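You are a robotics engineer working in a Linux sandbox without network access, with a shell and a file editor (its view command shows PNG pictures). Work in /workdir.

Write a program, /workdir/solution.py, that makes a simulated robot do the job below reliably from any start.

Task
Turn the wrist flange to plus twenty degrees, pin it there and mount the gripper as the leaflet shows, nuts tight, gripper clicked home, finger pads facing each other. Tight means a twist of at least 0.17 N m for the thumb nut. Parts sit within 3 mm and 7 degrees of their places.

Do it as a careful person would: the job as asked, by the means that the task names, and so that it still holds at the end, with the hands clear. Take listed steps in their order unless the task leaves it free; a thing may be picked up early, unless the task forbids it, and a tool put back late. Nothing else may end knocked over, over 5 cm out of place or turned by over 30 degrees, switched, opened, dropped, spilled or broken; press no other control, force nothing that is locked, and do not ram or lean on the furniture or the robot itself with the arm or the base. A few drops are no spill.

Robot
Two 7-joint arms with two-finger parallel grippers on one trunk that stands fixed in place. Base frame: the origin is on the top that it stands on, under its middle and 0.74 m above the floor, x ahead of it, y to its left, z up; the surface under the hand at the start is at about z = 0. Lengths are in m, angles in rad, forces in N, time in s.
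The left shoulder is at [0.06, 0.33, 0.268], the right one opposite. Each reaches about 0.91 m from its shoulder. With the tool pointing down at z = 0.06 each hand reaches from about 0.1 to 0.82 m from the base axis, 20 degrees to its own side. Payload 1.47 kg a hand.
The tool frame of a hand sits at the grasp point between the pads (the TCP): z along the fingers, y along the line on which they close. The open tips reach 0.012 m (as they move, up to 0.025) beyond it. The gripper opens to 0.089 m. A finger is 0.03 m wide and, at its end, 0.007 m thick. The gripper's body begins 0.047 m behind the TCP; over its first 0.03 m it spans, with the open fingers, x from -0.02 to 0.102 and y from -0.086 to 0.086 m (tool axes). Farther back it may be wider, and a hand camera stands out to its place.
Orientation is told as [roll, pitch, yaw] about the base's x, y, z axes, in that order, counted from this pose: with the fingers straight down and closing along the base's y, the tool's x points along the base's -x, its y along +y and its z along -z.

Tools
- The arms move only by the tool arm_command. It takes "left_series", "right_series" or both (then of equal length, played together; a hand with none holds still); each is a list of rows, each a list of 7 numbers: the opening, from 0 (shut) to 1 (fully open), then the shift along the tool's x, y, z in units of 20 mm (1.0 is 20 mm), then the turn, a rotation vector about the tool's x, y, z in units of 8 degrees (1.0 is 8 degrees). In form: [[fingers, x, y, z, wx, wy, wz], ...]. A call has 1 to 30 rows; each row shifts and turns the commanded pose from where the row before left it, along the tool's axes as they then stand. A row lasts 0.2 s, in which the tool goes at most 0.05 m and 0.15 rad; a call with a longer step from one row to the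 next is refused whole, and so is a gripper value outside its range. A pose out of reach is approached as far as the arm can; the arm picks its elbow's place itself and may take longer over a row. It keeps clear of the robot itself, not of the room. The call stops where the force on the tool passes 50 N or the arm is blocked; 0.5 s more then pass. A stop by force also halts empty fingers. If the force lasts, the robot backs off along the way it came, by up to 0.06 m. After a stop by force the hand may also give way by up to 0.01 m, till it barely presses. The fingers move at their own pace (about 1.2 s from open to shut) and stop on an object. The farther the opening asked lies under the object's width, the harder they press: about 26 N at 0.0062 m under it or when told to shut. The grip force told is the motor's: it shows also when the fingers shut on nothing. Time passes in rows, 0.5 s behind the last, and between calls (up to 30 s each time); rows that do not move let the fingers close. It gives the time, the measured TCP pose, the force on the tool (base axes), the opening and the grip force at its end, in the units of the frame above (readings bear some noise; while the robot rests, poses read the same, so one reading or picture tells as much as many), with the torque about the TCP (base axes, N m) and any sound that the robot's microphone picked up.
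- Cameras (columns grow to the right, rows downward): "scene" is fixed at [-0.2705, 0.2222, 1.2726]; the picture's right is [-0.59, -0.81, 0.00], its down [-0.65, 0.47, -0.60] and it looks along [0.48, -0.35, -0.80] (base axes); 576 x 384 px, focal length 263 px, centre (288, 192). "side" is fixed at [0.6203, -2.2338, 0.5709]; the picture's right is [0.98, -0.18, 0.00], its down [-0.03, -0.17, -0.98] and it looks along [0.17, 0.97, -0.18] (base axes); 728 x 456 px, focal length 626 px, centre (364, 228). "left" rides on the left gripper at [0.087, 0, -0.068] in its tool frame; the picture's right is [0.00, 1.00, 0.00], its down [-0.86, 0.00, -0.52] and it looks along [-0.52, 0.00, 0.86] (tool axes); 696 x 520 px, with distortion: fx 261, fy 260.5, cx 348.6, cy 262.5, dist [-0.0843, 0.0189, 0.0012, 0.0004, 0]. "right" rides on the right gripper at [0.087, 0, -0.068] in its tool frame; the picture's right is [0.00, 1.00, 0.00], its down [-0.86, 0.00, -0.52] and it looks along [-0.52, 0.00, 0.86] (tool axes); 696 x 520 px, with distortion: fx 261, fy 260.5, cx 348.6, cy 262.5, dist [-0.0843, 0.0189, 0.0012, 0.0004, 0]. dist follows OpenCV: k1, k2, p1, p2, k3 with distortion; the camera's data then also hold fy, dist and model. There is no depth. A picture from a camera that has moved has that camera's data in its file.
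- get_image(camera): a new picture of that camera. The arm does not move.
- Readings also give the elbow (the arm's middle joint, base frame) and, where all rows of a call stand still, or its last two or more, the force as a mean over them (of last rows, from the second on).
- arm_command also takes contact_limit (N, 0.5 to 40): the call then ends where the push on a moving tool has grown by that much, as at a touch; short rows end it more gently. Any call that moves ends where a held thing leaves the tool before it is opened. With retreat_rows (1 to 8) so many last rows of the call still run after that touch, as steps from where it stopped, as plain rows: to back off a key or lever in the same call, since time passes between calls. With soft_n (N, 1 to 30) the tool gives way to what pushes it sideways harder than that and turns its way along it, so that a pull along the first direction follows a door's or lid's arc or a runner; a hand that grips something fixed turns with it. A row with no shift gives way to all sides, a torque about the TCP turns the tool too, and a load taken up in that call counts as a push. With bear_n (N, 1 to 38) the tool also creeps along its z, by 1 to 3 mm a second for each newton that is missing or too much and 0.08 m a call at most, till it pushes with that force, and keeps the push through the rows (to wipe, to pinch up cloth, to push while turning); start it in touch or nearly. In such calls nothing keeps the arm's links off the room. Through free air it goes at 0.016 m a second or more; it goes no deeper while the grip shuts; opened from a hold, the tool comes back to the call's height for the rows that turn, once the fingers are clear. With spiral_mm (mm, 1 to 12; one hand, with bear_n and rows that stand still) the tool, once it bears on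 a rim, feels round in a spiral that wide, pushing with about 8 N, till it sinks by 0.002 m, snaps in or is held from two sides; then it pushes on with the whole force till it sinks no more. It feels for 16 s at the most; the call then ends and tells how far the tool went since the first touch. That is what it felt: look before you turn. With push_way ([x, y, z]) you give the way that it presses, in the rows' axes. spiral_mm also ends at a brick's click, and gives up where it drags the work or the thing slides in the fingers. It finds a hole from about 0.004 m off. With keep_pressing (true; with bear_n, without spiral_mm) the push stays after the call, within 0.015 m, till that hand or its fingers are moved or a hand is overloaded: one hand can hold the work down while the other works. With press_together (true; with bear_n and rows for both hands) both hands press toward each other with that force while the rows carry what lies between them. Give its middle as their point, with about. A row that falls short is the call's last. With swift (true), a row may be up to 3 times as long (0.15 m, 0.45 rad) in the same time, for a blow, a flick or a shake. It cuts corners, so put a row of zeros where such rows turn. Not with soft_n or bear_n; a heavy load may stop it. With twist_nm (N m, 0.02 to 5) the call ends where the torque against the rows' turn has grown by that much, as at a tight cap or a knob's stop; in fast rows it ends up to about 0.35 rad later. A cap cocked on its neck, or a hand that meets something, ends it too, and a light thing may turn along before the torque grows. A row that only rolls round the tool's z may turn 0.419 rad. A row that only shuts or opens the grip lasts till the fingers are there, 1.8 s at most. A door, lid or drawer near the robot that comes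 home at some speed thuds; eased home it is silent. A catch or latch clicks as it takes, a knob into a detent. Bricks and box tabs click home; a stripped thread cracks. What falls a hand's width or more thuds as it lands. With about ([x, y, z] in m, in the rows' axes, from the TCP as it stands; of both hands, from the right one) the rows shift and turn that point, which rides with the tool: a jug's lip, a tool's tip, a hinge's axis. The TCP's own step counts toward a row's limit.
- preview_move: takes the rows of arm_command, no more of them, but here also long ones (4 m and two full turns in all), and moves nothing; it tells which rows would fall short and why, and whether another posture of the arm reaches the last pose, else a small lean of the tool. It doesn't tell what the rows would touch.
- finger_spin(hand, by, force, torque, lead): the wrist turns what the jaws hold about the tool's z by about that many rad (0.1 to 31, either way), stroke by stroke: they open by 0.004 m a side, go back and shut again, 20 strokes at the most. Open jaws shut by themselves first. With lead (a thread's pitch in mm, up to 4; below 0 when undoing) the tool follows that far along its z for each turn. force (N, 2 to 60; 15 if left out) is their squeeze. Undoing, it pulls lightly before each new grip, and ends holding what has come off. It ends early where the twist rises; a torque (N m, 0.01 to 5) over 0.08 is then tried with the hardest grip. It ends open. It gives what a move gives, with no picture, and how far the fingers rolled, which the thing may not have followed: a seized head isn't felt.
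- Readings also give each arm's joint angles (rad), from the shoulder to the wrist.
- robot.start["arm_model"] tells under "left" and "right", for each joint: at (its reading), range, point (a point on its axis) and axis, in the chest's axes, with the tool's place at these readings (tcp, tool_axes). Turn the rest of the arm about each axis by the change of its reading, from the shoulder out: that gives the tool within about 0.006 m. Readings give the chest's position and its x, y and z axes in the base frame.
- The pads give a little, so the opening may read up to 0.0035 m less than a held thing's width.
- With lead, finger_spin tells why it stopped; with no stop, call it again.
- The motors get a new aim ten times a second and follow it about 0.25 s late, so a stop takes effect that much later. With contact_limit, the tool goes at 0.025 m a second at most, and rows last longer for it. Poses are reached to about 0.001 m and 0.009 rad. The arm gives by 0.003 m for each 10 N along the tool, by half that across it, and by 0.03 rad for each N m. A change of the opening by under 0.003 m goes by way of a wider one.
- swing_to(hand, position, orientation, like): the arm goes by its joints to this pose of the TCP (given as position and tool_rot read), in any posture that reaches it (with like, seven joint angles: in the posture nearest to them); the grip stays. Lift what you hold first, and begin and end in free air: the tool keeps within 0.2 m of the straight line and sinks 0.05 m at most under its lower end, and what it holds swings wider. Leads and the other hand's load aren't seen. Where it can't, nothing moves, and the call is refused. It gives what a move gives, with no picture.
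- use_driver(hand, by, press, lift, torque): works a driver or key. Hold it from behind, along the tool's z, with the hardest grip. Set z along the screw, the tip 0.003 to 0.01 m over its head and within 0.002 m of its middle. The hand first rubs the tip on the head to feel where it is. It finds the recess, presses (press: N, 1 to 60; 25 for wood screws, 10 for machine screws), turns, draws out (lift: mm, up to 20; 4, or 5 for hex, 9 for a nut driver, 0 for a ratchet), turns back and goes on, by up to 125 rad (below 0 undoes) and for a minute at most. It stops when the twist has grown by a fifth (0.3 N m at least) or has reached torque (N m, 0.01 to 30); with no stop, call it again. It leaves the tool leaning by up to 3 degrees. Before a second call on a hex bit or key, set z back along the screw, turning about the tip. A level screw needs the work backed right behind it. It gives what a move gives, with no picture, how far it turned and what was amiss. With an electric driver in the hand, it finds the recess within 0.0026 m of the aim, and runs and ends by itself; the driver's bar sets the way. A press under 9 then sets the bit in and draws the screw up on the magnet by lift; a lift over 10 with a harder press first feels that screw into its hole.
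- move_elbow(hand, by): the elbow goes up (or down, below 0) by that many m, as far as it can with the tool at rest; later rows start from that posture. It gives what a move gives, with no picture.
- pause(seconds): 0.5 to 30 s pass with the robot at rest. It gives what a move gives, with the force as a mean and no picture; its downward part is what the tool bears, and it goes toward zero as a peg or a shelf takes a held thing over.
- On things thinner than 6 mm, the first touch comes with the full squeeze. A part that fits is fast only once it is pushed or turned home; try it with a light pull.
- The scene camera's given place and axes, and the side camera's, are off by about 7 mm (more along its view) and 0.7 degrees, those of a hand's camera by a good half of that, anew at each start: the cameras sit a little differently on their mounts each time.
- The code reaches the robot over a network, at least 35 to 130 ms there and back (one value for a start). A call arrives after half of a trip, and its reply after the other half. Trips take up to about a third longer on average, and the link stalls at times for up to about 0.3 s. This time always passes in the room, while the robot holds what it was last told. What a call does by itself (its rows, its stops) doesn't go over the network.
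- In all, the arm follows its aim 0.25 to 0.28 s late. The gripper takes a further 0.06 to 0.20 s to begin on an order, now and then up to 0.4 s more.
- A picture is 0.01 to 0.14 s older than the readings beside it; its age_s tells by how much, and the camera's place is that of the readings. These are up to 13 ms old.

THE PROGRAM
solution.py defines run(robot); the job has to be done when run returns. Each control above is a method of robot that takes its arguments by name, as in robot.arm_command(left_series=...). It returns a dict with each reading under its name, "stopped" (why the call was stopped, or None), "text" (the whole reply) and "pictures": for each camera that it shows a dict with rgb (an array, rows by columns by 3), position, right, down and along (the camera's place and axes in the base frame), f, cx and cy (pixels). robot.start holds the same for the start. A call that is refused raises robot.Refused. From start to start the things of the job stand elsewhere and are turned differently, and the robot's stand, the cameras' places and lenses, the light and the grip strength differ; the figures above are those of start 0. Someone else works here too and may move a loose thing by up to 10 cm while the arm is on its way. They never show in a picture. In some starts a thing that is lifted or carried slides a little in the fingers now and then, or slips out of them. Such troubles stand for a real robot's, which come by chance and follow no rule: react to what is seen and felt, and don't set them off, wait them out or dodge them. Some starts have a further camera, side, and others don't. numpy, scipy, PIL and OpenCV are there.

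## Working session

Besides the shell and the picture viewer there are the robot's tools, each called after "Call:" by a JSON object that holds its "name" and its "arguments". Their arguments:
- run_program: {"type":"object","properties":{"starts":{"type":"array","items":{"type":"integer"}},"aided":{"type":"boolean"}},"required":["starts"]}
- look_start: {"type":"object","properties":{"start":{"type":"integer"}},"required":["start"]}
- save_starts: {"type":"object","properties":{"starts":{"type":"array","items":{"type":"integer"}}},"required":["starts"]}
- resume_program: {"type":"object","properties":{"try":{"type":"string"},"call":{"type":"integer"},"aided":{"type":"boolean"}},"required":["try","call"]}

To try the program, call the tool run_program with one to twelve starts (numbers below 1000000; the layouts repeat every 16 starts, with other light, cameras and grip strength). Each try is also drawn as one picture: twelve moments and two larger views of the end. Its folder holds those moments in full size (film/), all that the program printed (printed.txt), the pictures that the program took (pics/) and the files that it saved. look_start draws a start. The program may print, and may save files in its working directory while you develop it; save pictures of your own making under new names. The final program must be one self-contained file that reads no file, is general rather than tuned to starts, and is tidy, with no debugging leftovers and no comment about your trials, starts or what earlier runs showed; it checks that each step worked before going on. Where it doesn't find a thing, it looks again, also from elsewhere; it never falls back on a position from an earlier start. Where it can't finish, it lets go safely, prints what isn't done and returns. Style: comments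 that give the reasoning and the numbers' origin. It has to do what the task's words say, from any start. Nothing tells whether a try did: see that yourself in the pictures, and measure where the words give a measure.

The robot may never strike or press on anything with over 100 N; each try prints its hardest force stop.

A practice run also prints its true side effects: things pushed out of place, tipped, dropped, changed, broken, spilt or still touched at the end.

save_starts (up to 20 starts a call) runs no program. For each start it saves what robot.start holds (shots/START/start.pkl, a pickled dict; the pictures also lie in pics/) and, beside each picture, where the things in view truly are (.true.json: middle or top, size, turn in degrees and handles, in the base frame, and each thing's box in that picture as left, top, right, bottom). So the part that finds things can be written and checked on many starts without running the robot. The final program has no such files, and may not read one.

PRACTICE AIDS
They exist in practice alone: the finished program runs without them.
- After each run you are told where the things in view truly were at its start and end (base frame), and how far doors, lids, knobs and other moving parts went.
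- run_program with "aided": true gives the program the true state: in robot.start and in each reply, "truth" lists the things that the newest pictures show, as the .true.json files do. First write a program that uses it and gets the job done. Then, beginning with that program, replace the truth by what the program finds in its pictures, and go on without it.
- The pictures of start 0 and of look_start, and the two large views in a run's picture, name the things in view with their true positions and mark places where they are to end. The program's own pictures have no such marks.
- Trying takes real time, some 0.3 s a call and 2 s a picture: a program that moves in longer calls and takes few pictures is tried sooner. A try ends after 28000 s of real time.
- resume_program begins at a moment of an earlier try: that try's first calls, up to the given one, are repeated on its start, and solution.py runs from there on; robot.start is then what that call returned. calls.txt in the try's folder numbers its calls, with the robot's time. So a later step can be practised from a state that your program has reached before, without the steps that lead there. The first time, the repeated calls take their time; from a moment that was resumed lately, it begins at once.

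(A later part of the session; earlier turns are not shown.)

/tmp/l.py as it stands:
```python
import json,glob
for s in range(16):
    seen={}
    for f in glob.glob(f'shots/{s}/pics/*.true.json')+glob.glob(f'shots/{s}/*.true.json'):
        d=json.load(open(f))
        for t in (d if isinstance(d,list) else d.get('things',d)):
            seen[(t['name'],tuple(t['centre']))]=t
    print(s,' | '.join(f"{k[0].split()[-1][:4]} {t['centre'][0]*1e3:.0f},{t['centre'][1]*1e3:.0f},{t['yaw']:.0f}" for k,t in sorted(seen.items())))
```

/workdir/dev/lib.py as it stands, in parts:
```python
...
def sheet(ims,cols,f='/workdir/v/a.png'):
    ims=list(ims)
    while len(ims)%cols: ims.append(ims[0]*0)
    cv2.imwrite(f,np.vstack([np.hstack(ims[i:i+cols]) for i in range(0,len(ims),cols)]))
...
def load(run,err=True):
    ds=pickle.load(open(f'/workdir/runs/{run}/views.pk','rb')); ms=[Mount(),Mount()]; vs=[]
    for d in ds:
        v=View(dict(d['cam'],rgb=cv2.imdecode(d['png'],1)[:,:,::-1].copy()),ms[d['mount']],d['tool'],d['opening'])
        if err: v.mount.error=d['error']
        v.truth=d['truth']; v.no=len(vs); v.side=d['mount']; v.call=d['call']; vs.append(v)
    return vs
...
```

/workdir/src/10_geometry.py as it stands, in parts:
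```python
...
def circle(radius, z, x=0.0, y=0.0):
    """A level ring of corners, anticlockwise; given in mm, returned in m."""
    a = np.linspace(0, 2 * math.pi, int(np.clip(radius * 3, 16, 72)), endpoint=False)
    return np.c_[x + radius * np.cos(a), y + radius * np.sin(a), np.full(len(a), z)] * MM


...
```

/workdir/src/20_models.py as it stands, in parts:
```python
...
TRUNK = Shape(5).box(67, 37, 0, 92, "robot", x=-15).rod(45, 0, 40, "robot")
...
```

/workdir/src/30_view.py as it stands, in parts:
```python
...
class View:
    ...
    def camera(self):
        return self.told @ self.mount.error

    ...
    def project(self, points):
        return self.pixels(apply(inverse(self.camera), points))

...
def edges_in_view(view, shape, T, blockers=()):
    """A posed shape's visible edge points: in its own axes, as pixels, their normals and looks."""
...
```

View /workdir/start0/pics/000_side.png

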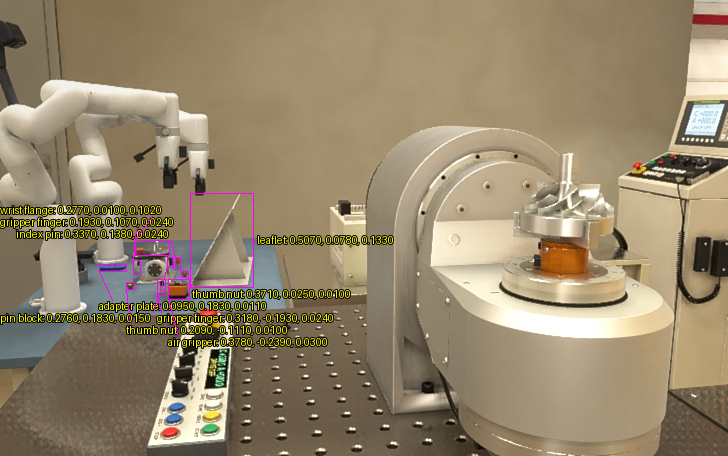

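```bash
cd /workdir && sed -i "s/t\['yaw'\]/t.get('yaw',0)/" /tmp/l.py && python3 /tmp/l.py; grep -h "preview" runs/011_start28/log.txt | cut -c1-420 | head -5; grep -n "joint 1" runs/011_start16/log.txt | cut -c1-400 | head -3; grep -n "pop" runs/011_*/log.txt | cut -c1-200 | head
```

```text
0 plat 95,183,-6 | grip 378,-239,79 | dowe 270,165,-109 | fing 193,107,-105 | fing 318,-193,-137 | pin 337,138,-129 | leaf 507,78,-93 | bloc 276,183,-109 | nut 209,-111,178 | nut 371,25,-166 | flan 277,10,0
1 plat 370,225,168 | grip 233,-79,-99 | dowe 266,218,-96 | fing 99,-58,134 | fing 340,-254,-37 | pin 342,-41,-143 | leaf 546,19,-90 | bloc 268,238,-96 | nut 99,15,83 | nut 359,-132,79 | flan 227,60,0
2 plat 425,123,116 | grip 268,-275,-64 | dowe 344,259,-119 | fing 201,-156,-41 | fing 216,-44,11 | pin 278,-30,-15 | leaf 595,148,-90 | bloc 353,276,-119 | nut 220,5,136 | nut 295,-183,71 | flan 277,110,0
3 plat 86,82,-74 | grip 252,-225,-173 | dowe 306,167,-105 | fing 168,-238,173 | fing 391,-202,167 | pin 135,218,-48 | leaf 531,143,-99 | bloc 311,186,-105 | nut 118,-209,-132 | nut 325,-56,167 | flan 227,10,0
4 plat 282,200,2 | grip 377,26,29 | fing 255,-80,-33 | fing 283,-154,-171 | pin 367,164,81 | leaf 538,14,-89 | bloc 100,71,-124 | nut 315,-64,-176 | flan 227,10,0
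5 plat 340,317,94 | grip 362,59,-61 | dowe 271,183,-96 | fing 270,-199,169 | fing 402,-113,164 | pin 368,178,86 | leaf 546,96,-92 | bloc 274,203,-96 | nut 83,63,11 | nut 120,110,159 | flan 227,60,0
6 plat 305,-48,-128 | grip 412,196,147 | dowe 304,257,-56 | fing 204,-39,-77 | fing 450,-72,120 | pin 376,74,-63 | leaf 592,161,-86 | bloc 293,273,-56 | nut 111,-84,109 | nut 436,271,-89 | flan 277,110,0
7 plat 340,124,179 | grip 196,-287,157 | dowe 140,42,-90 | fing 123,-160,-99 | fing 361,-158,69 | pin 304,18,-122 | leaf 516,-214,-85 | nut 247,-222,-165 | nut 265,-396,138 | flan 227,-90,0
8 plat 296,238,-8 | grip 18,-160,55 | dowe 151,167,-70 | fing 206,-293,165 | fing 258,-205,59 | pin 326,-14,-152 | leaf 543,103,-90 | bloc 145,186,-70 | nut 120,17,-120 | nut 348,-64,-92 | flan 227,10,0
9 plat 384,150,51 | grip 162,-252,86 | dowe 174,188,-123 | fing 317,-139,104 | fing 385,-135,77 | pin 378,277,-42 | leaf 604,10,-90 | bloc 185,205,-123 | nut 139,118,-142 | nut 238,-95,27 | flan 277,10,0
10 plat 315,173,77 | grip 446,44,-174 | fing 290,-406,-64 | fing 368,-122,10 | pin 471,174,-70 | leaf 612,125,-91 | nut 106,6,93 | nut 391,75,-23 | flan 277,10,0
11 plat 311,91,73 | grip 289,-275,-124 | dowe 220,39,-66 | fing 264,-422,-140 | pin 360,186,161 | leaf 545,-100,-89 | bloc 211,57,-66 | nut 311,-422,-118 | nut 405,-66,-66 | flan 227,-90,0
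12 plat 171,300,-87 | grip 419,-133,101 | dowe 286,131,-63 | fing 170,-297,-129 | fing 236,-155,107 | pin 142,40,70 | leaf 576,97,-93 | bloc 277,149,-63 | nut 227,-357,108 | nut 306,-260,-68 | flan 277,10,0
13 plat 346,145,-170 | grip 397,-10,164 | fing 298,-304,152 | fing 322,-379,-130 | pin 264,91,-72 | leaf 543,-157,-88 | bloc 138,71,-84 | nut 87,-84,19 | nut 250,-418,-101 | flan 277,-40,0
14 plat 244,234,38 | grip 314,-276,45 | dowe 228,110,-91 | fing 331,-115,147 | fing 340,-189,99 | pin 81,66,106 | leaf 528,18,-92 | bloc 229,130,-91 | nut 265,-351,-68 | nut 330,-24,92 | flan 227,-40,0
15 plat 416,148,90 | grip 399,37,175 | dowe 297,257,-93 | fing 298,-98,100 | fing 356,139,-67 | pin 243,3,-77 | leaf 566,209,-91 | bloc 298,277,-93 | nut 133,-145,154 | nut 238,-193,-149 | flan 277,110,0
[102 200s v30] preview right hand would fall short: row 6, 7, 8, 9 (row 6: the arm would meet the other arm; short by 0.046 m and 0.087 rad; another posture of the arm reaches the last pose)
[103 200s v30] preview left hand would fall short: row 7, 8 (row 7: the arm would meet the robot's body; short by 0.266 m and 0.0 rad; another posture of the arm reaches the last pose)
[115 216s v32] preview right hand would fall short: row 6, 7, 8, 9 (row 6: the arm would meet the other arm; short by 0.047 m and 0.087 rad; another posture of the arm reaches the last pose)
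[121 230s v32] preview right hand would fall short: row 6, 7, 8, 9 (row 6: the arm would meet the other arm; short by 0.046 m and 0.087 rad; another posture of the arm reaches the last pose)
[122 230s v32] preview left hand would fall short: row 7, 8 (row 7: the arm would meet the robot's body; short by 0.267 m and 0.0 rad; another posture of the arm reaches the last pose)
90:[133 249s v37]    > arm_command left hand out of reach, approached as far as the arm can: row 3 (row 3: joint 1 at its end (1 is at the shoulder); short by 0.009 m and 0.0 rad)
95:[139 264s v38]    > arm_command left hand out of reach, approached as far as the arm can: row 4 (row 4: joint 1 at its end (1 is at the shoulder); short by 0.012 m and 0.0 rad)
100:[145 279s v39]    > arm_command left hand out of reach, approached as far as the arm can: row 3 (row 3: joint 1 at its end (1 is at the shoulder); short by 0.003 m and 0.0 rad)
runs/011_start21/log.txt:180:[268 822s v64]    > arm_command heard: pop
runs/011_start21/log.txt:181:[268 822s v64] press again gripper finger [-0.54 -0.61 -0.4 ] [1.2 0.2 1. ] ['pop'] true [-0.2 -0.1 -0.2] y-0 t0 held [ 0.4 -0.3 -0.2] y0 t0
```

```bash
cd /workdir && grep -v -E "candidate|found|approach|head pan" runs/011_start21/log.txt | sed -n '/air gripper/,$p' | tail -62 | cut -c1-230
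```

```text
[184 520s v48] preview left hand would fall short: row 7 (row 7: the arm would meet the robot's body; short by 0.011 m and 0.0 rad; another posture of the arm reaches the last pose)
[184 520s v48] plan thumb nut 93 left 2.83 twist -2.39 0.03 lean 0.08 0.08 hold 24.5
[188 530s v49] confirm pin block [2.68 0.11] 0.02 0.93 true [-2.1 -0.   0. ] y0 t0
[188 530s v49] confirm thumb nut [-0.05 -0.01] 0.0 0.8 true [-0.6  0.4  0.5] y0 t0
[190 532s v50] confirm thumb nut [ 0.03 -0.32] 0.0 0.82 true [-0.7  0.7  0.5] y0 t0
[193 536s v50] gripped 24.8 24.5 22.5 [0.4 1.2 0.9]
[194 536s v51] in hand thumb nut [-0.33 -0.07] -0.0 0.59 24.8 true [-0.1 -0.5 -0.3] y0 t0
[197 544s v52] in hand thumb nut [-1.16 -0.19] -0.05 0.55 24.8 true [ 1.2 -0.2 -0.4] y0 t0
[200 549s v52] push6 thumb nut [-0.2  0.1  5.8] [-0.5 -0.7  0.6] [] true [ 0.5 -0.3  6.3] y0 t0 held [ 0.8 -0.5 -0.5] y0 t0
[206 596s v52]    > finger_spin fingers rolled: 12.566 | strokes: 5
[206 596s v52] spin [ 0.47 -0.23 10.58] 3.14 37.4 true [ 0.5 -0.3  4.3] y0 t0
[208 646s v52]    > finger_spin fingers rolled: 12.566 | strokes: 5
[208 646s v52] spin [ 0.27 -0.23 11.98] -3.14 37.4 true [ 0.5 -0.3  2.3] y0 t0
[210 698s v52]    > finger_spin fingers rolled: 12.566 | strokes: 5
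[210 698s v52] spin [ 0.27 -0.43 12.98] 3.13 37.6 true [ 0.5 -0.3  0.3] y0 t0
[212 724s v52]    > finger_spin fingers rolled: 1.396 | strokes: 3 | stopped: the twist at the wrist rose to the torque asked for
[212 724s v52] spin [ 0.47 -1.33 13.08] -0.66 38.4 true [ 0.5 -0.3 -0.7] y0 t0
[219 735s v54] angle 19.31 [-0.01 -0.02] 0.88 true [19.5]
[219 735s v54] inspect thumb nut [ 0.29 -0.04  0.23] -0.0 0.71 0.78 true [ 0.5 -0.3 -0.7] y0 t0
[219 735s v54] plan air gripper 27 left 1.78 twist -0.35 -0.23 lean 0.08 0.08 hold 54.0
[222 741s v55] confirm air gripper [-0.28  0.51] 0.5 0.78 true [-0.1 -0.6  0.2] y0 t0
[224 742s v56] confirm air gripper [-0.07  0.15] -0.11 0.77 true [-0.  -0.8  0.2] y0 t0
[227 748s v56] gripped 54.0 54.0 23.2 [-0.4  0.6 -0.1]
[228 748s v57] in hand air gripper [-0.34 -0.11] -0.07 0.66 54.0 true [ 1.5 -0.2 -0.2] y0 t0
[231 753s v58] in hand air gripper [ 0.58 -0.21] 0.83 0.63 54.0 true [ 0.8 -0.   2.7] y-0 t0
[234 758s v58] push6 air gripper [ 0.36 -0.25 12.3 ] [-1.6 -0.3 -3.4] [] true [ 0.1 -1.3  7. ] y-0 t1 held [0.9 0.6 5.2] y-0 t1
[235 760s v58] push12 air gripper [ 0.56 -0.35 12.3 ] [-0.3  0.3 -2.7] [] true [ 1.1 -1.3  7. ] y-0 t1 held [ 1.1 -0.3  5.2] y-0 t1
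[236 762s v58]    > arm_command the left tool went since the first touch: [-0.0003, 0.0003, -0.0008] | heard: snap | stopped in row 3 (left hand): it sank and bears again, or is held from two sides; the commanded pose is now the m
[236 762s v58] felt air gripper [ 0.16 -0.15  5.1 ] [ 0.9 -2.5 -2.8] ['snap'] true [ 0.1 -1.3  0. ] y-0 t0 held [1.  0.4 5.1] y-0 t0
[237 764s v58] pull True air gripper [ 0.16 -0.25  5.1 ] [-0.3  0.4 -2.2] ['snap'] true [ 0.1 -1.3  0. ] y-0 t0 held [0.9 0.4 5.1] y-0 t0
[238 766s v58] press again air gripper [ 0.16 -0.15  5.1 ] [ 0.5 -1.6 -3.9] ['snap'] true [ 0.1 -1.3  0. ] y-0 t0 held [1.  0.4 5.1] y-0 t0
[246 777s v60] angle 19.15 [ 0.04 -0.01] 0.88 true [19.5]
[246 777s v60] inspect air gripper [-0.09 -0.48  0.24] -0.09 0.63 0.75 true [ 0.1 -1.3  0. ] y-0 t0
[247 783s v60] plan gripper finger 52 right 1.72 twist 0.82 -0.8 lean 0.08 0.08 hold 18.0
[250 789s v61] confirm gripper finger [0.54 0.08] -0.37 0.8 true [-0.3 -0.   0. ] y0 t0
[250 789s v61] confirm gripper finger [1.13 0.42] 0.27 0.84 true [-0.7 -0.   0. ] y-1 t0
[252 791s v62] confirm gripper finger [ 0.12 -0.06] 0.05 0.79 true [-0.4  0.   0. ] y0 t0
[255 796s v62] gripped 18.1 18.0 23.0 [-0.7 -0.5  0.7]
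[256 796s v63] in hand gripper finger [-2.28 -0.  ] 0.04 0.31 18.1 true [ 0.2 -0.4  0.2] y0 t0
[259 801s v64] in hand gripper finger [-1.06 -0.01] 0.04 0.48 18.1 true [-0.2  0.5 -0.2] y-0 t0
[262 807s v64] push6 gripper finger [-0.54 -0.61 -0.1 ] [-0.3  0.6  0.7] [] true [-0.2 -0.1 -0.2] y-0 t0 held [ 0.5 -0.3  0.1] y0 t0
[263 809s v64] press12 gripper finger [-0.34 -0.51 -0.1 ] [-0.1  0.3  1. ] [] true [-0.2 -0.1 -0.2] y-0 t0 held [ 0.3 -0.3  0.1] y0 t0
[264 812s v64] press20 gripper finger [-0.54 -0.51 -0.1 ] [-0.4 -0.6  0.8] [] true [-0.2 -0.1 -0.2] y-0 t0 held [ 0.5 -0.3  0.1] y0 t0
[265 815s v64] press30 gripper finger [-0.44 -0.01 -0.3 ] [-4.8 -9.1 23.7] [] true [-0.2 -0.1 -0.2] y-0 t0 held [ 0.2  0.2 -0.1] y0 t0
[267 818s v64] pull False gripper finger [-0.34 -0.61 -0.2 ] [-0.1  1.7  4.8] [] true [-0.2 -0.1 -0.2] y-0 t0 held [ 0.3 -0.3  0. ] y-0 t0
[268 822s v64]    > arm_command heard: pop
[268 822s v64] press again gripper finger [-0.54 -0.61 -0.4 ] [1.2 0.2 1. ] ['pop'] true [-0.2 -0.1 -0.2] y-0 t0 held [ 0.4 -0.3 -0.2] y0 t0
[275 831s v66] angle 20.37 [0.46 0.04] 0.94 true [20.2]
[275 831s v66] inspect gripper finger [ 0.64 -0.48  0.3 ] 1.51 0.7 0.84 true [-0.2 -0.1 -0.2] y-0 t0
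[275 831s v66] plan gripper finger 24 right 2.28 twist 0.74 2.31 lean 0.08 0.08 hold 18.0
[278 835s v67] confirm gripper finger [-0.45 -0.26] -0.67 0.82 true [-0.2  0.2  0. ] y-0 t0
[280 837s v68] confirm gripper finger [-0.27  0.13] -0.13 0.8 true [0.1 0.1 0. ] y-0 t0
[283 842s v68] gripped 17.9 18.0 23.2 [-1.1 -0.1  0.3]
[284 842s v69] in hand gripper finger [-0.82 -0.  ] 0.11 0.44 17.9 true [0.9 0.3 0.1] y-0 t0
[287 849s v70] in hand gripper finger [0.19 0.02] 0.01 0.4 17.9 true [ 0.8 -0.4  0.4] y-0 t0
[290 854s v70]    > arm_command heard: snap
[290 854s v70] push6 gripper finger [-0.13 -0.35  0.  ] [ 0.5 -0.2  1.1] ['snap'] true [-0.5 -0.5 -0.2] y-0 t0 held [0.4 0.  0.2] y-1 t0
[291 856s v70] pull True gripper finger [-0.13 -0.35  0.1 ] [ 0.9  0.  -0.4] ['snap'] true [-0.5 -0.5 -0.2] y-0 t0 held [0.4 0.  0.3] y-0 t0
[292 858s v70] press again gripper finger [-0.23 -0.05  0.  ] [ 0.4 -0.5  0.4] ['snap'] true [-0.5 -0.5 -0.2] y-0 t0 held [ 0.5 -0.3  0.2] y-1 t0
[299 867s v72] angle 20.22 [0.37 0.01] 0.91 true [20.2]
[299 867s v72] inspect gripper finger [-0.29 -0.09  0.85] -1.23 0.67 0.82 true [-0.5 -0.5 -0.2] y-0 t0
[300 874s v72] real 1098.49 cpu 63.94
```

```bash
cd /workdir && grep -h -E "(push|press|pull|felt)[0-9 a-zA-Z]* (gripper finger|air gripper)" runs/011_start19/log.txt runs/009*/log.txt runs/010*/log.txt | cut -c1-170 | head -70; ls runs/011_start21 runs/011_start21/film
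```

```text
[226 712s v58] push6 air gripper [ 0.28 -0.06  7.5 ] [ 2.1 -0.6 -0.9] [] true [ 0. -0.  7.] y0 t0 held [ 0.3 -0.2  0.4] y-0 t0
[227 714s v58] push12 air gripper [0.38 0.34 7.7 ] [ 1.   0.2 -0.7] [] true [0. 1. 8.] y0 t0 held [ 0.7 -0.1 -0.6] y-0 t0
[228 717s v58] felt air gripper [ 0.88 -0.66 -0.1 ] [ 2.   1.2 -2.3] ['snap'] true [ 1. -0.  0.] y0 t0 held [ 0.5  0.4 -0.3] y-0 t0
[229 718s v58] pull True air gripper [ 0.88 -0.66 -0.1 ] [ 0.5  1.2 -4.6] ['snap'] true [ 1. -0.  0.] y0 t0 held [ 0.5  0.4 -0.3] y-0 t0
[230 720s v58] press again air gripper [ 0.88 -0.66 -0.1 ] [ 0.6  0.7 -2.1] ['snap'] true [ 1. -0.  0.] y0 t0 held [ 0.5  0.4 -0.3] y-0 t0
[252 752s v64] push6 gripper finger [-0.22  0.14  8.5 ] [-1.  -0.4  0.8] [] true [0.7 0.6 8.8] y-0 t0 held [ 1.  -0.1 -0.3] y-0 t0
[253 755s v64] felt gripper finger [-0.12 -0.86 -0.1 ] [-0.9  0.6  1.8] [] true [ 0.7 -0.4 -0.2] y-0 t0 held [ 1.  -0.1  0.1] y-0 t0
[254 757s v64] press12 gripper finger [-0.12 -0.76 -0.1 ] [-0.5 -0.7  0.7] [] true [ 0.7 -0.4 -0.2] y-0 t0 held [0.9 0.  0.1] y-0 t0
[255 760s v64] press20 gripper finger [-0.12 -0.56 -0.1 ] [-0.6 -0.4  0.4] [] true [ 0.7 -0.4 -0.2] y-0 t0 held [0.9 0.2 0.1] y-0 t0
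[256 763s v64] press30 gripper finger [-0.02 -0.06 -0.1 ] [-5.8 -8.8 23.3] [] true [ 0.7  0.6 -0.2] y-0 t0 held [ 1.  -0.3  0.1] y-0 t0
[258 766s v64] pull False gripper finger [-0.02 -0.36 -0.1 ] [-1.4 -0.6  5.5] [] true [ 0.7 -0.4 -0.2] y-0 t0 held [0.7 0.4 0.1] y-0 t0
[259 770s v64] press again gripper finger [-0.12 -0.46 -0.6 ] [ 1.  -0.8 -1. ] [] true [ 0.7 -0.4 -0.2] y-0 t0 held [ 0.8  0.3 -0.4] y-0 t0
[281 800s v70] push6 gripper finger [-0.55 -0.66  0.  ] [ 0.1  0.  -0.4] [] true [ 0.2 -0.4 -0.2] y-0 t0 held [ 0.8  0.  -0. ] y-0 t0
[282 802s v70] press12 gripper finger [-0.55 -0.66  0.  ] [ 0.5 -0.3  0.4] [] true [ 0.2 -0.4 -0.2] y-0 t0 held [ 0.8  0.  -0. ] y-0 t0
[283 806s v70] press20 gripper finger [-0.15 -0.56  0.  ] [-0.6 -1.1  1.2] [] true [ 1.2 -0.4 -0.2] y-0 t0 held [ 1.4  0.3 -0.2] y-0 t0
[284 809s v70] press30 gripper finger [-0.15 -0.36 -0.1 ] [-7.5 -7.5 26.6] [] true [ 1.2  0.6 -0.2] y-0 t0 held [ 1.6 -0.4 -0.3] y-0 t0
[286 812s v70] pull False gripper finger [-0.25 -0.46  0.  ] [-2.   0.   6.3] [] true [ 1.2  0.6 -0.2] y-0 t0 held [ 1.7 -0.4 -0.2] y-0 t0
[287 815s v70] press again gripper finger [-0.15 -0.56 -0.3 ] [-0.5 -0.3  0.1] [] true [ 1.2 -0.4 -0.2] y-0 t0 held [ 1.3  0.4 -0.4] y-0 t0
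runs/011_start21:
calls.txt
film
film.png
log.txt
pics
printed.txt
solution.py
views.pk

runs/011_start21/film:
00_0s.png
01_30s.png
02_58s.png
03_96s.png
04_127s.png
05_165s.png
06_218s.png
07_277s.png
08_419s.png
09_527s.png
10_735s.png
11_874s.png
```

```bash
cd /workdir && ls v | head -50; cat runs/011_start21/printed.txt | tail -20 | cut -c1-300; ls runs/003_start0/pics | head -40
```

```text
a.png
all_right.jpg
all_scene.jpg
b.png
c.png
l1.png
l2.png
000_left.json
000_left.png
000_right.json
000_right.png
000_scene.json
000_scene.png
000_side.json
000_side.png
006_left.json
006_left.png
008_left.json
008_left.png
011_left.json
011_left.png
013_left.json
013_left.png
015_left.json
015_left.png
018_left.json
018_left.png
022_left.json
022_left.png
024_left.json
024_left.png
027_left.json
027_left.png
029_left.json
029_left.png
031_left.json
031_left.png
033_left.json
033_left.png
036_left.json
036_left.png
038_left.json
038_left.png
042_left.json
042_left.png
044_left.json
044_left.png
```

View /workdir/v/l1.png

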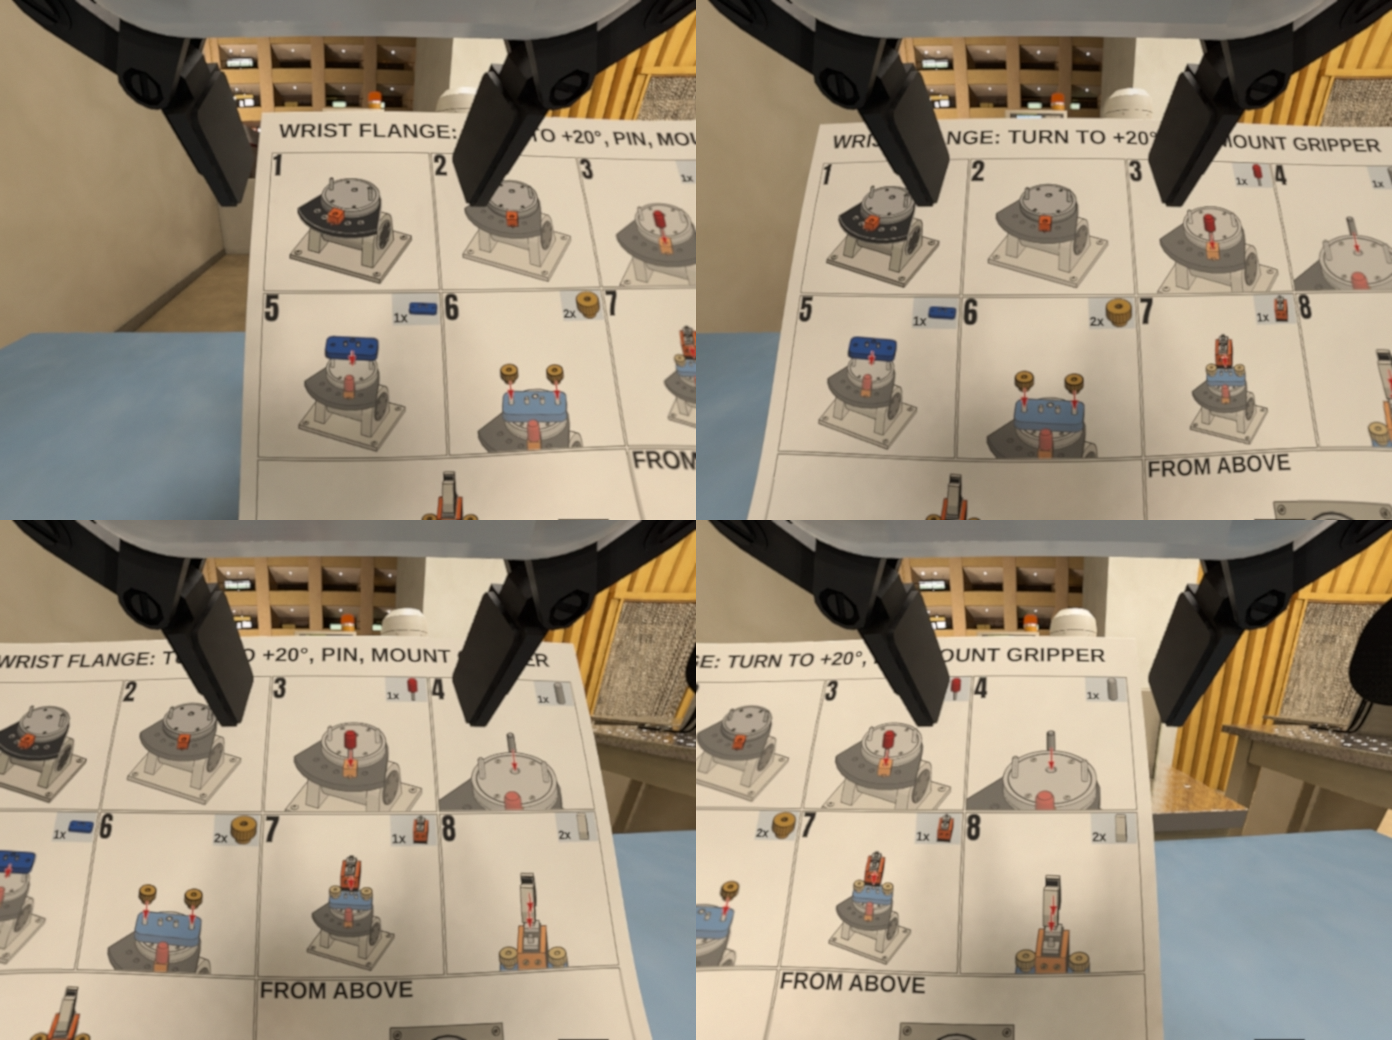

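```bash
cd /workdir && cat > /tmp/m.py <<'E'
exec(open('/workdir/dev/lib.py').read())
vs=load('011_start17')
ims=[]
for i in (2,3,11,12,53,54):
    v=vs[i]; im=((v.raw[:,:,::-1]/255.)**.6*255).astype(np.uint8).copy()
    for p in edges_in_view(v,TRUNK,np.eye(4))[1]: cv2.circle(im,tuple(p.round().astype(int).tolist()),1,(0,255,0),-1)
    cv2.putText(im,f'{i} cam {np.round(v.camera[:3,3]*1e3)}',(5,15),0,.5,(0,255,255),1)
    ims.append(im)
sheet(ims,3)
E
python3 /tmp/m.py; grep -v -E "candidate|found|approach|head pan" runs/011_start24/log.txt | tail -22 | cut -c1-230
```

```text
[123 224s v36] plan thumb nut 228 left 1.81 twist -0.06 0.1 lean 0.08 0.08 hold 24.5
[126 238s v37] confirm thumb nut [0.22 0.97] -0.0 0.9 true [-0.  -0.8  0.5] y0 t0
[128 240s v38] confirm thumb nut [0.07 0.14] -0.0 0.86 true [-0.1 -0.9  0.5] y0 t0
[131 244s v38] gripped 24.3 24.5 23.5 [-0.2  0.3  0.3]
[132 244s v39] in hand thumb nut [-1.43 -0.19] 0.04 0.68 24.3 true [ 0.6  0.6 -0.4] y0 t0
[135 248s v40] in hand thumb nut [-1.35 -0.11] 0.02 0.66 24.3 true [ 0.2  0.6 -0.2] y0 t0
[138 253s v40] push6 thumb nut [-0.36 -0.43  6.  ] [ 0.3 -0.2  0.4] [] true [ 0.  -0.5  6.3] y0 t0 held [ 0.2 -0.2 -0.3] y0 t0
[144 301s v40]    > finger_spin fingers rolled: 12.566 | strokes: 5
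[144 301s v40] spin [ 0.12 -0.33 11.58] 3.14 38.0 true [ 0.  -0.5  4.3] y0 t0
[146 352s v40]    > finger_spin fingers rolled: 12.566 | strokes: 5
[146 352s v40] spin [-0.18 -0.63 11.78] -3.14 38.1 true [ 0.  -0.5  1.3] y0 t0
[148 404s v40]    > finger_spin fingers rolled: 12.566 | strokes: 5
[148 404s v40] spin [-0.18 -0.63 11.98] -3.14 38.2 true [ 0.  -0.5  0.3] y0 t0
[150 426s v40]    > finger_spin fingers rolled: 0.192 | strokes: 2 | stopped: the twist at the wrist rose to the torque asked for
[150 426s v40] spin [ 0.62  0.07 13.78] -0.35 37.9 true [-1.  -0.5 -0.7] y0 t0
[157 437s v42] angle 20.66 [ 0.12 -0.03] 0.88 true [20.7]
[157 437s v42] inspect thumb nut [-0.61 -0.32  0.45] 0.0 0.73 0.81 true [-1.  -0.5 -0.7] y0 t0
[157 437s v42] SETBACK no grip of the thumb nut is in reach
[159 446s v42] SETBACK no grip of the thumb nut is in reach
[161 452s v42] SETBACK no grip of the thumb nut is in reach
[163 458s v42] SETBACK no grip of the thumb nut is in reach
[165 465s v42] real 602.83 cpu 62.43
```

View /workdir/v/a.png

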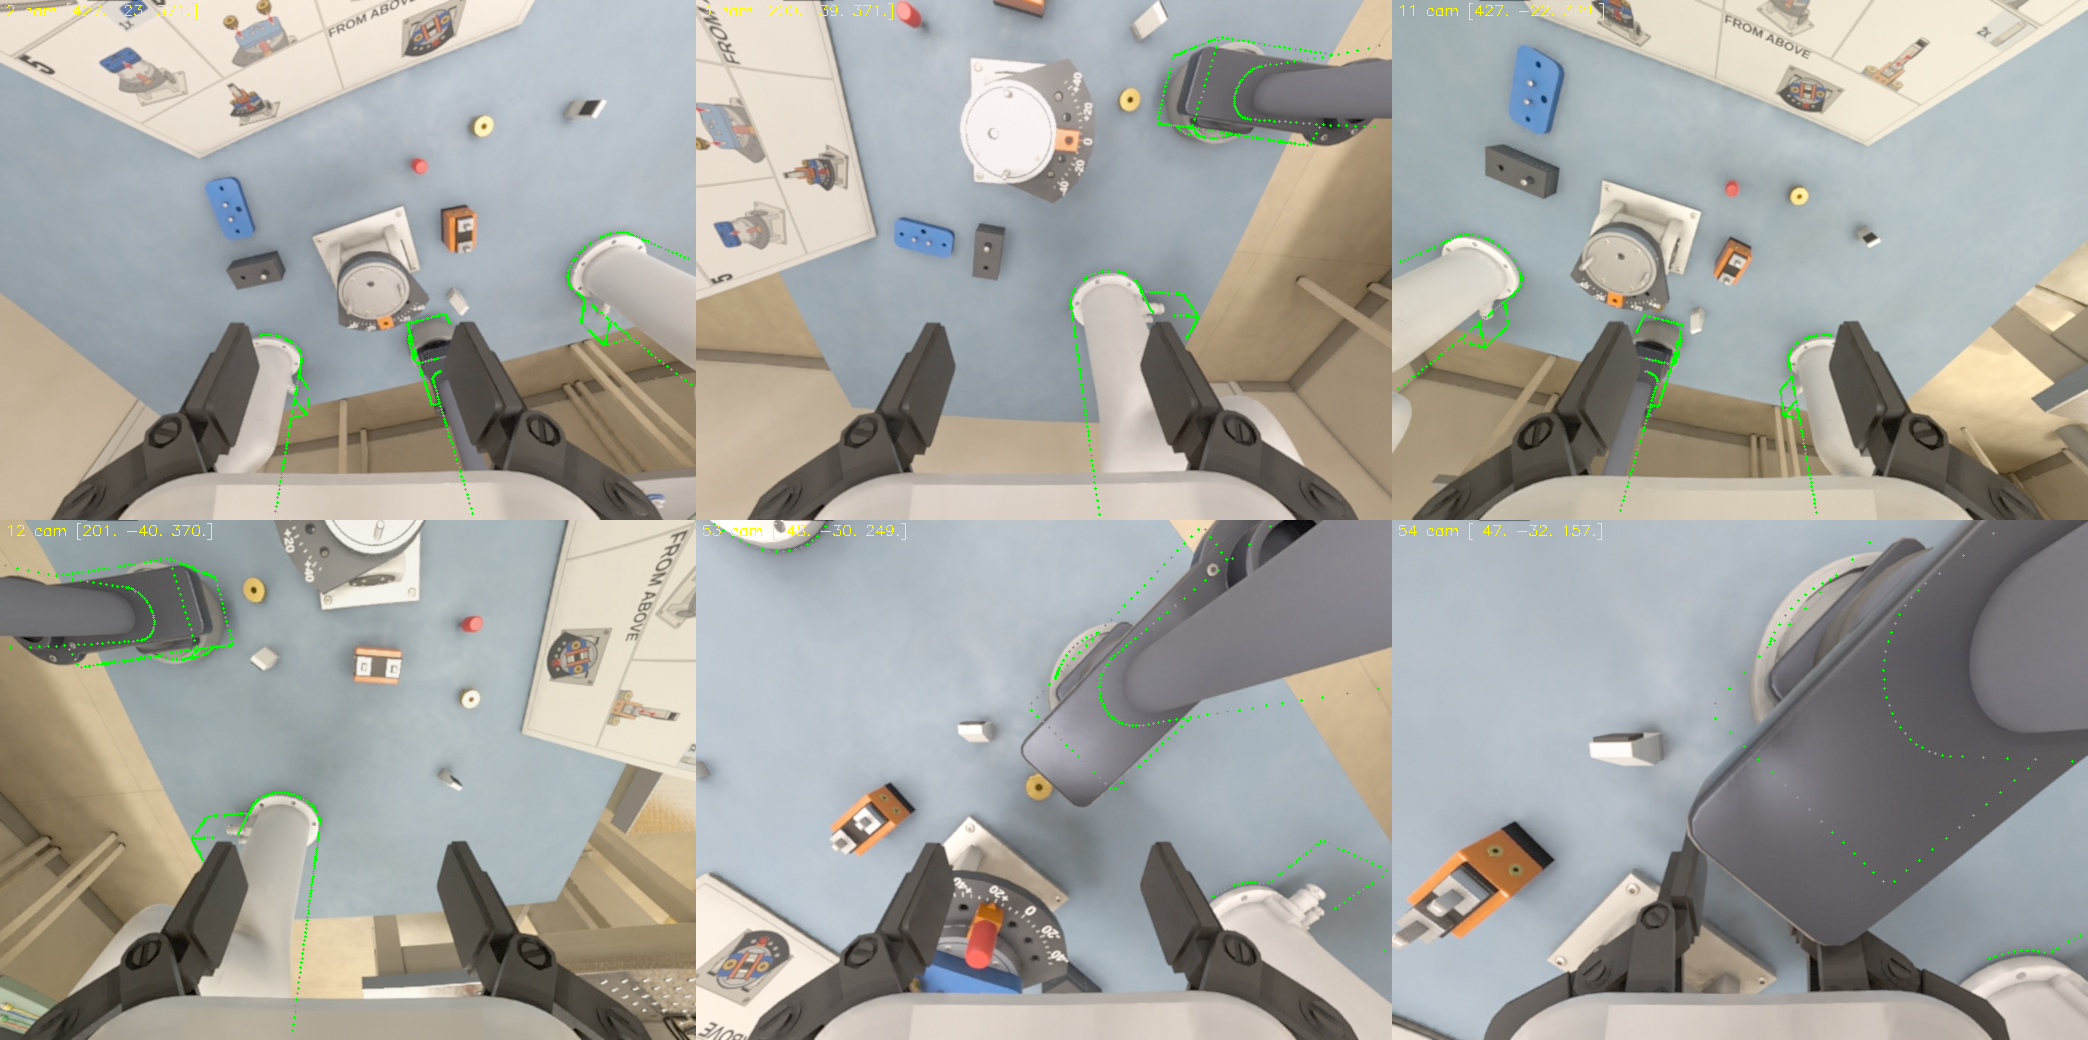

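```bash
cd /workdir && cat > /tmp/m.py <<'E'
exec(open('/workdir/dev/lib.py').read())
from scipy.optimize import least_squares
vs=load('011_start17')
def tri(obs):
    r=least_squares(lambda p:np.concatenate([vs[i].project(p[None])[0]-px for i,px in obs]),[.04,0,.1]); return r.x*1e3,np.round(r.fun,1)
print(tri([(53,(323,228)),(54,(288,312)),(3,(512,46)),(12,(209,112))]))
print(tri([(53,(387,289)),(54,(438,432)),(3,(487,114)),(12,(191,45))]))
E
python3 /tmp/m.py; grep -h "head pan" runs/011_start19/log.txt | head -3 | cut -c1-200; python3 - <<'E'
import pickle
for s in range(16):
    d=pickle.load(open(f'/workdir/shots/{s}/start.pkl','rb'))
    print(s,[ (k,d[k]) for k in d if 'head' in k],[round(x,3) for x in d['pictures']['scene']['position']] if 'scene' in d['pictures'] else None, list(d['pictures']), d['chest position'])
E
```

```text
(array([ 71.753, -24.213, 110.143]), array([-0.7,  2.4, -0.8, -1.2, -3.9,  0.2, -6.9, -0.4]))
(array([ 73.282,  26.688, 106.946]), array([-2.3,  2.2, -0.2, -1. , -1.4, -0.8, -4.8, -0.7]))
[1 2s v-1]    > arm_command head pan, tilt: [-0.052, 1.171]
[2 3s v-1]    > arm_command head pan, tilt: [-0.052, 1.171]
[3 10s v-1]    > arm_command head pan, tilt: [-0.052, 1.171]
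0 [] [np.float64(-0.27), np.float64(0.222), np.float64(1.273)] ['scene', 'right', 'left', 'side'] [-0.0001, -0.0, 0.2681]
1 [] [np.float64(-0.013), np.float64(0.262), np.float64(1.423)] ['scene', 'right', 'left', 'side'] [0.0, 0.0001, 0.268]
2 [] [np.float64(-0.186), np.float64(0.277), np.float64(1.246)] ['scene', 'right', 'left', 'side'] [-0.0001, -0.0002, 0.2681]
3 [('head pan, tilt', [0.049, 1.138])] [np.float64(-0.096), np.float64(0.003), np.float64(0.778)] ['scene', 'right', 'left', 'side'] [-0.0001, 0.0001, 0.268]
4 [] [np.float64(-0.019), np.float64(0.209), np.float64(1.368)] ['scene', 'right', 'left', 'side'] [0.0, 0.0001, 0.2681]
5 [] [np.float64(-0.451), np.float64(0.474), np.float64(1.563)] ['scene', 'right', 'left', 'side'] [-0.0001, 0.0, 0.2679]
6 [] [np.float64(-0.203), np.float64(0.183), np.float64(1.383)] ['scene', 'right', 'left', 'side'] [-0.0001, -0.0, 0.268]
7 [] [np.float64(-0.337), np.float64(0.291), np.float64(1.035)] ['scene', 'right', 'left', 'side'] [0.0, 0.0001, 0.2684]
8 [] [np.float64(-0.481), np.float64(0.343), np.float64(0.979)] ['scene', 'right', 'left', 'side'] [0.0001, -0.0, 0.2681]
9 [] [np.float64(-0.361), np.float64(0.361), np.float64(0.995)] ['scene', 'right', 'left', 'side'] [0.0001, -0.0001, 0.268]
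10 [] [np.float64(-0.122), np.float64(0.275), np.float64(1.371)] ['scene', 'right', 'left', 'side'] [0.0, 0.0, 0.2681]
11 [] [np.float64(-0.227), np.float64(-0.082), np.float64(1.485)] ['scene', 'right', 'left', 'side'] [0.0, -0.0002, 0.268]
12 [] [np.float64(-0.377), np.float64(0.347), np.float64(1.166)] ['scene', 'right', 'left', 'side'] [-0.0, 0.0002, 0.2679]
13 [] [np.float64(-0.199), np.float64(0.382), np.float64(0.953)] ['scene', 'right', 'left', 'side'] [-0.0002, -0.0001, 0.2681]
14 [] [np.float64(1.664), np.float64(-1.791), np.float64(1.264)] ['scene', 'right', 'left', 'side'] [0.0001, 0.0001, 0.2679]
15 [('head pan, tilt', [0.108, 1.126])] [np.float64(-0.096), np.float64(0.007), np.float64(0.779)] ['scene', 'right', 'left', 'side'] [0.0001, 0.0, 0.268]
```

```bash
cd /workdir && sed -n 128,134p runs/011_start16/calls.txt | cut -c1-300; grep -v -E "candidate|found|approach|head pan" runs/011_start28/log.txt | sed -n '/plan adapter/,$p' | grep -E "plan|preview|SETBACK|>" | cut -c1-250 | head -48
```

```text
128 233.6 s arm_command
129 233.7 s get_image
130 241.2 s preview_move
131 247.4 s arm_command
132 247.5 s get_image
133 248.8 s arm_command
134 249.8 s arm_command
[101 200s v30] plan adapter plate 8 right 6.65 twist 0.31 1.39 lean 45.0 45.0 hold 48.0
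[102 200s v30] preview right hand would fall short: row 6, 7, 8, 9 (row 6: the arm would meet the other arm; short by 0.046 m and 0.087 rad; another posture of the arm reaches the last pose)
[102 200s v30] plan adapter plate 8 left 7.3 twist -0.46 -0.17 lean 45.0 45.0 hold 48.0
[103 200s v30] preview left hand would fall short: row 7, 8 (row 7: the arm would meet the robot's body; short by 0.266 m and 0.0 rad; another posture of the arm reaches the last pose)
[103 200s v30] plan adapter plate 8 left 7.58 twist 0.14 1.02 lean 30.0 30.0 hold 27.0
[111 209s v32]    > arm_command stopped in row 1 (left hand): the held thing left the tool; the commanded pose is now the measured one
[111 209s v32] SETBACK the fingers did not close on the adapter plate
[114 216s v32] plan adapter plate 8 right 6.61 twist 0.31 1.39 lean 45.0 45.0 hold 48.0
[115 216s v32] preview right hand would fall short: row 6, 7, 8, 9 (row 6: the arm would meet the other arm; short by 0.047 m and 0.087 rad; another posture of the arm reaches the last pose)
[115 216s v32] plan adapter plate 8 left 7.26 twist -0.46 -0.17 lean 45.0 45.0 hold 48.0
[117 223s v32]    > arm_command stopped in row 22 (left hand): the arm was blocked (arm near the robot's body); the commanded pose is now the measured one
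[117 223s v32] SETBACK the left arm was stopped on its way
[120 230s v32] plan adapter plate 8 right 6.61 twist 0.31 1.39 lean 45.0 45.0 hold 48.0
[121 230s v32] preview right hand would fall short: row 6, 7, 8, 9 (row 6: the arm would meet the other arm; short by 0.046 m and 0.087 rad; another posture of the arm reaches the last pose)
[121 230s v32] plan adapter plate 8 left 7.26 twist -0.46 -0.17 lean 45.0 45.0 hold 48.0
[122 230s v32] preview left hand would fall short: row 7, 8 (row 7: the arm would meet the robot's body; short by 0.267 m and 0.0 rad; another posture of the arm reaches the last pose)
[122 230s v32] plan adapter plate 8 left 7.58 twist 0.15 1.02 lean 30.0 30.0 hold 27.0
[146 276s v38] plan thumb nut 358 right 1.57 twist -0.07 0.73 lean 0.08 0.08 hold 24.5
[167 346s v42]    > finger_spin fingers rolled: 12.566 | strokes: 5
[169 396s v42]    > finger_spin fingers rolled: 12.566 | strokes: 5
[171 448s v42]    > finger_spin fingers rolled: 12.566 | strokes: 5
[173 470s v42]    > finger_spin fingers rolled: 0.192 | strokes: 2 | stopped: the twist at the wrist rose to the torque asked for
[180 481s v44] plan thumb nut 139 right 2.45 twist -0.45 0.52 lean 15.0 15.0 hold 24.5
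[202 565s v48]    > finger_spin fingers rolled: 12.566 | strokes: 6
[204 617s v48]    > finger_spin fingers rolled: 12.566 | strokes: 6
[206 661s v48]    > finger_spin fingers rolled: 12.566 | strokes: 5
[208 711s v48]    > finger_spin fingers rolled: 4.067 | strokes: 5 | stopped: the twist at the wrist rose to the torque asked for
[215 723s v50] plan air gripper 47 right 2.03 twist 1.27 0.93 lean 0.08 0.08 hold 54.0
[230 746s v54]    > arm_command heard: snap
[240 760s v56] plan gripper finger 26 right 1.68 twist -0.51 -0.62 lean 0.08 0.08 hold 18.0
[268 803s v62] plan gripper finger 6 right 4.14 twist -0.44 -0.5 lean 30.0 30.0 hold 18.0
[269 803s v62] preview right hand would fall short: row 5, 6 (row 5: the arm would meet the robot's body; short by 0.162 m and 0.0 rad; another posture of the arm reaches the last pose)
[269 803s v62] plan gripper finger 6 right 5.51 twist -0.35 -0.45 lean 45.0 45.0 hold 18.0
[270 803s v62] preview right hand would fall short: row 5, 6 (row 5: the arm would meet the robot's body; short by 0.118 m and 0.0 rad; another posture of the arm reaches the last pose)
[270 803s v62] plan gripper finger 6 right 6.75 twist -0.3 -0.42 lean 60.0 60.0 hold 18.0
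[271 803s v62] preview right hand would fall short: row 5, 6 (row 5: the arm would meet the robot's body; short by 0.052 m and 0.0 rad; another posture of the arm reaches the last pose)
[271 803s v62] plan gripper finger 6 right 8.28 twist 2.7 2.64 lean 30.0 30.0 hold 18.0
[272 803s v62] preview right hand would fall short: row 5, 6 (row 5: the arm would meet the robot's body; short by 0.17 m and 0.0 rad; another posture of the arm reaches the last pose)
[272 803s v62] plan gripper finger 6 right 8.47 twist 2.79 2.69 lean 45.0 45.0 hold 18.0
[273 803s v62] preview right hand would fall short: row 5, 6 (row 5: the arm would meet the robot's body; short by 0.119 m and 0.0 rad; another posture of the arm reaches the last pose)
[273 803s v62] plan gripper finger 6 right 9.53 twist 2.84 2.72 lean 60.0 60.0 hold 18.0
[274 803s v62] preview right hand would fall short: row 5, 6 (row 5: the arm would meet the robot's body; short by 0.048 m and 0.0 rad; another posture of the arm reaches the last pose)
[274 803s v62] plan gripper finger 6 right 2.75 twist -0.44 -1.75 lean 30.0 30.0 hold 18.0
[275 803s v62] preview right hand would fall short: row 5, 6, 8 (row 5: the arm would meet the robot's body; short by 0.162 m and 0.0 rad; another posture of the arm reaches the last pose)
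[275 803s v62] plan gripper finger 6 right 3.51 twist -0.35 -1.46 lean 45.0 45.0 hold 18.0
[276 803s v62] preview right hand would fall short: row 5, 6, 8 (row 5: the arm would meet the robot's body; short by 0.118 m and 0.0 rad; another posture of the arm reaches the last pose)
[276 803s v62] plan gripper finger 6 right 4.28 twist -0.3 -1.25 lean 60.0 60.0 hold 18.0
[277 803s v62] preview right hand would fall short: row 5, 6 (row 5: the arm would meet the robot's body; short by 0.052 m and 0.0 rad; another posture of the arm reaches the last pose)
```

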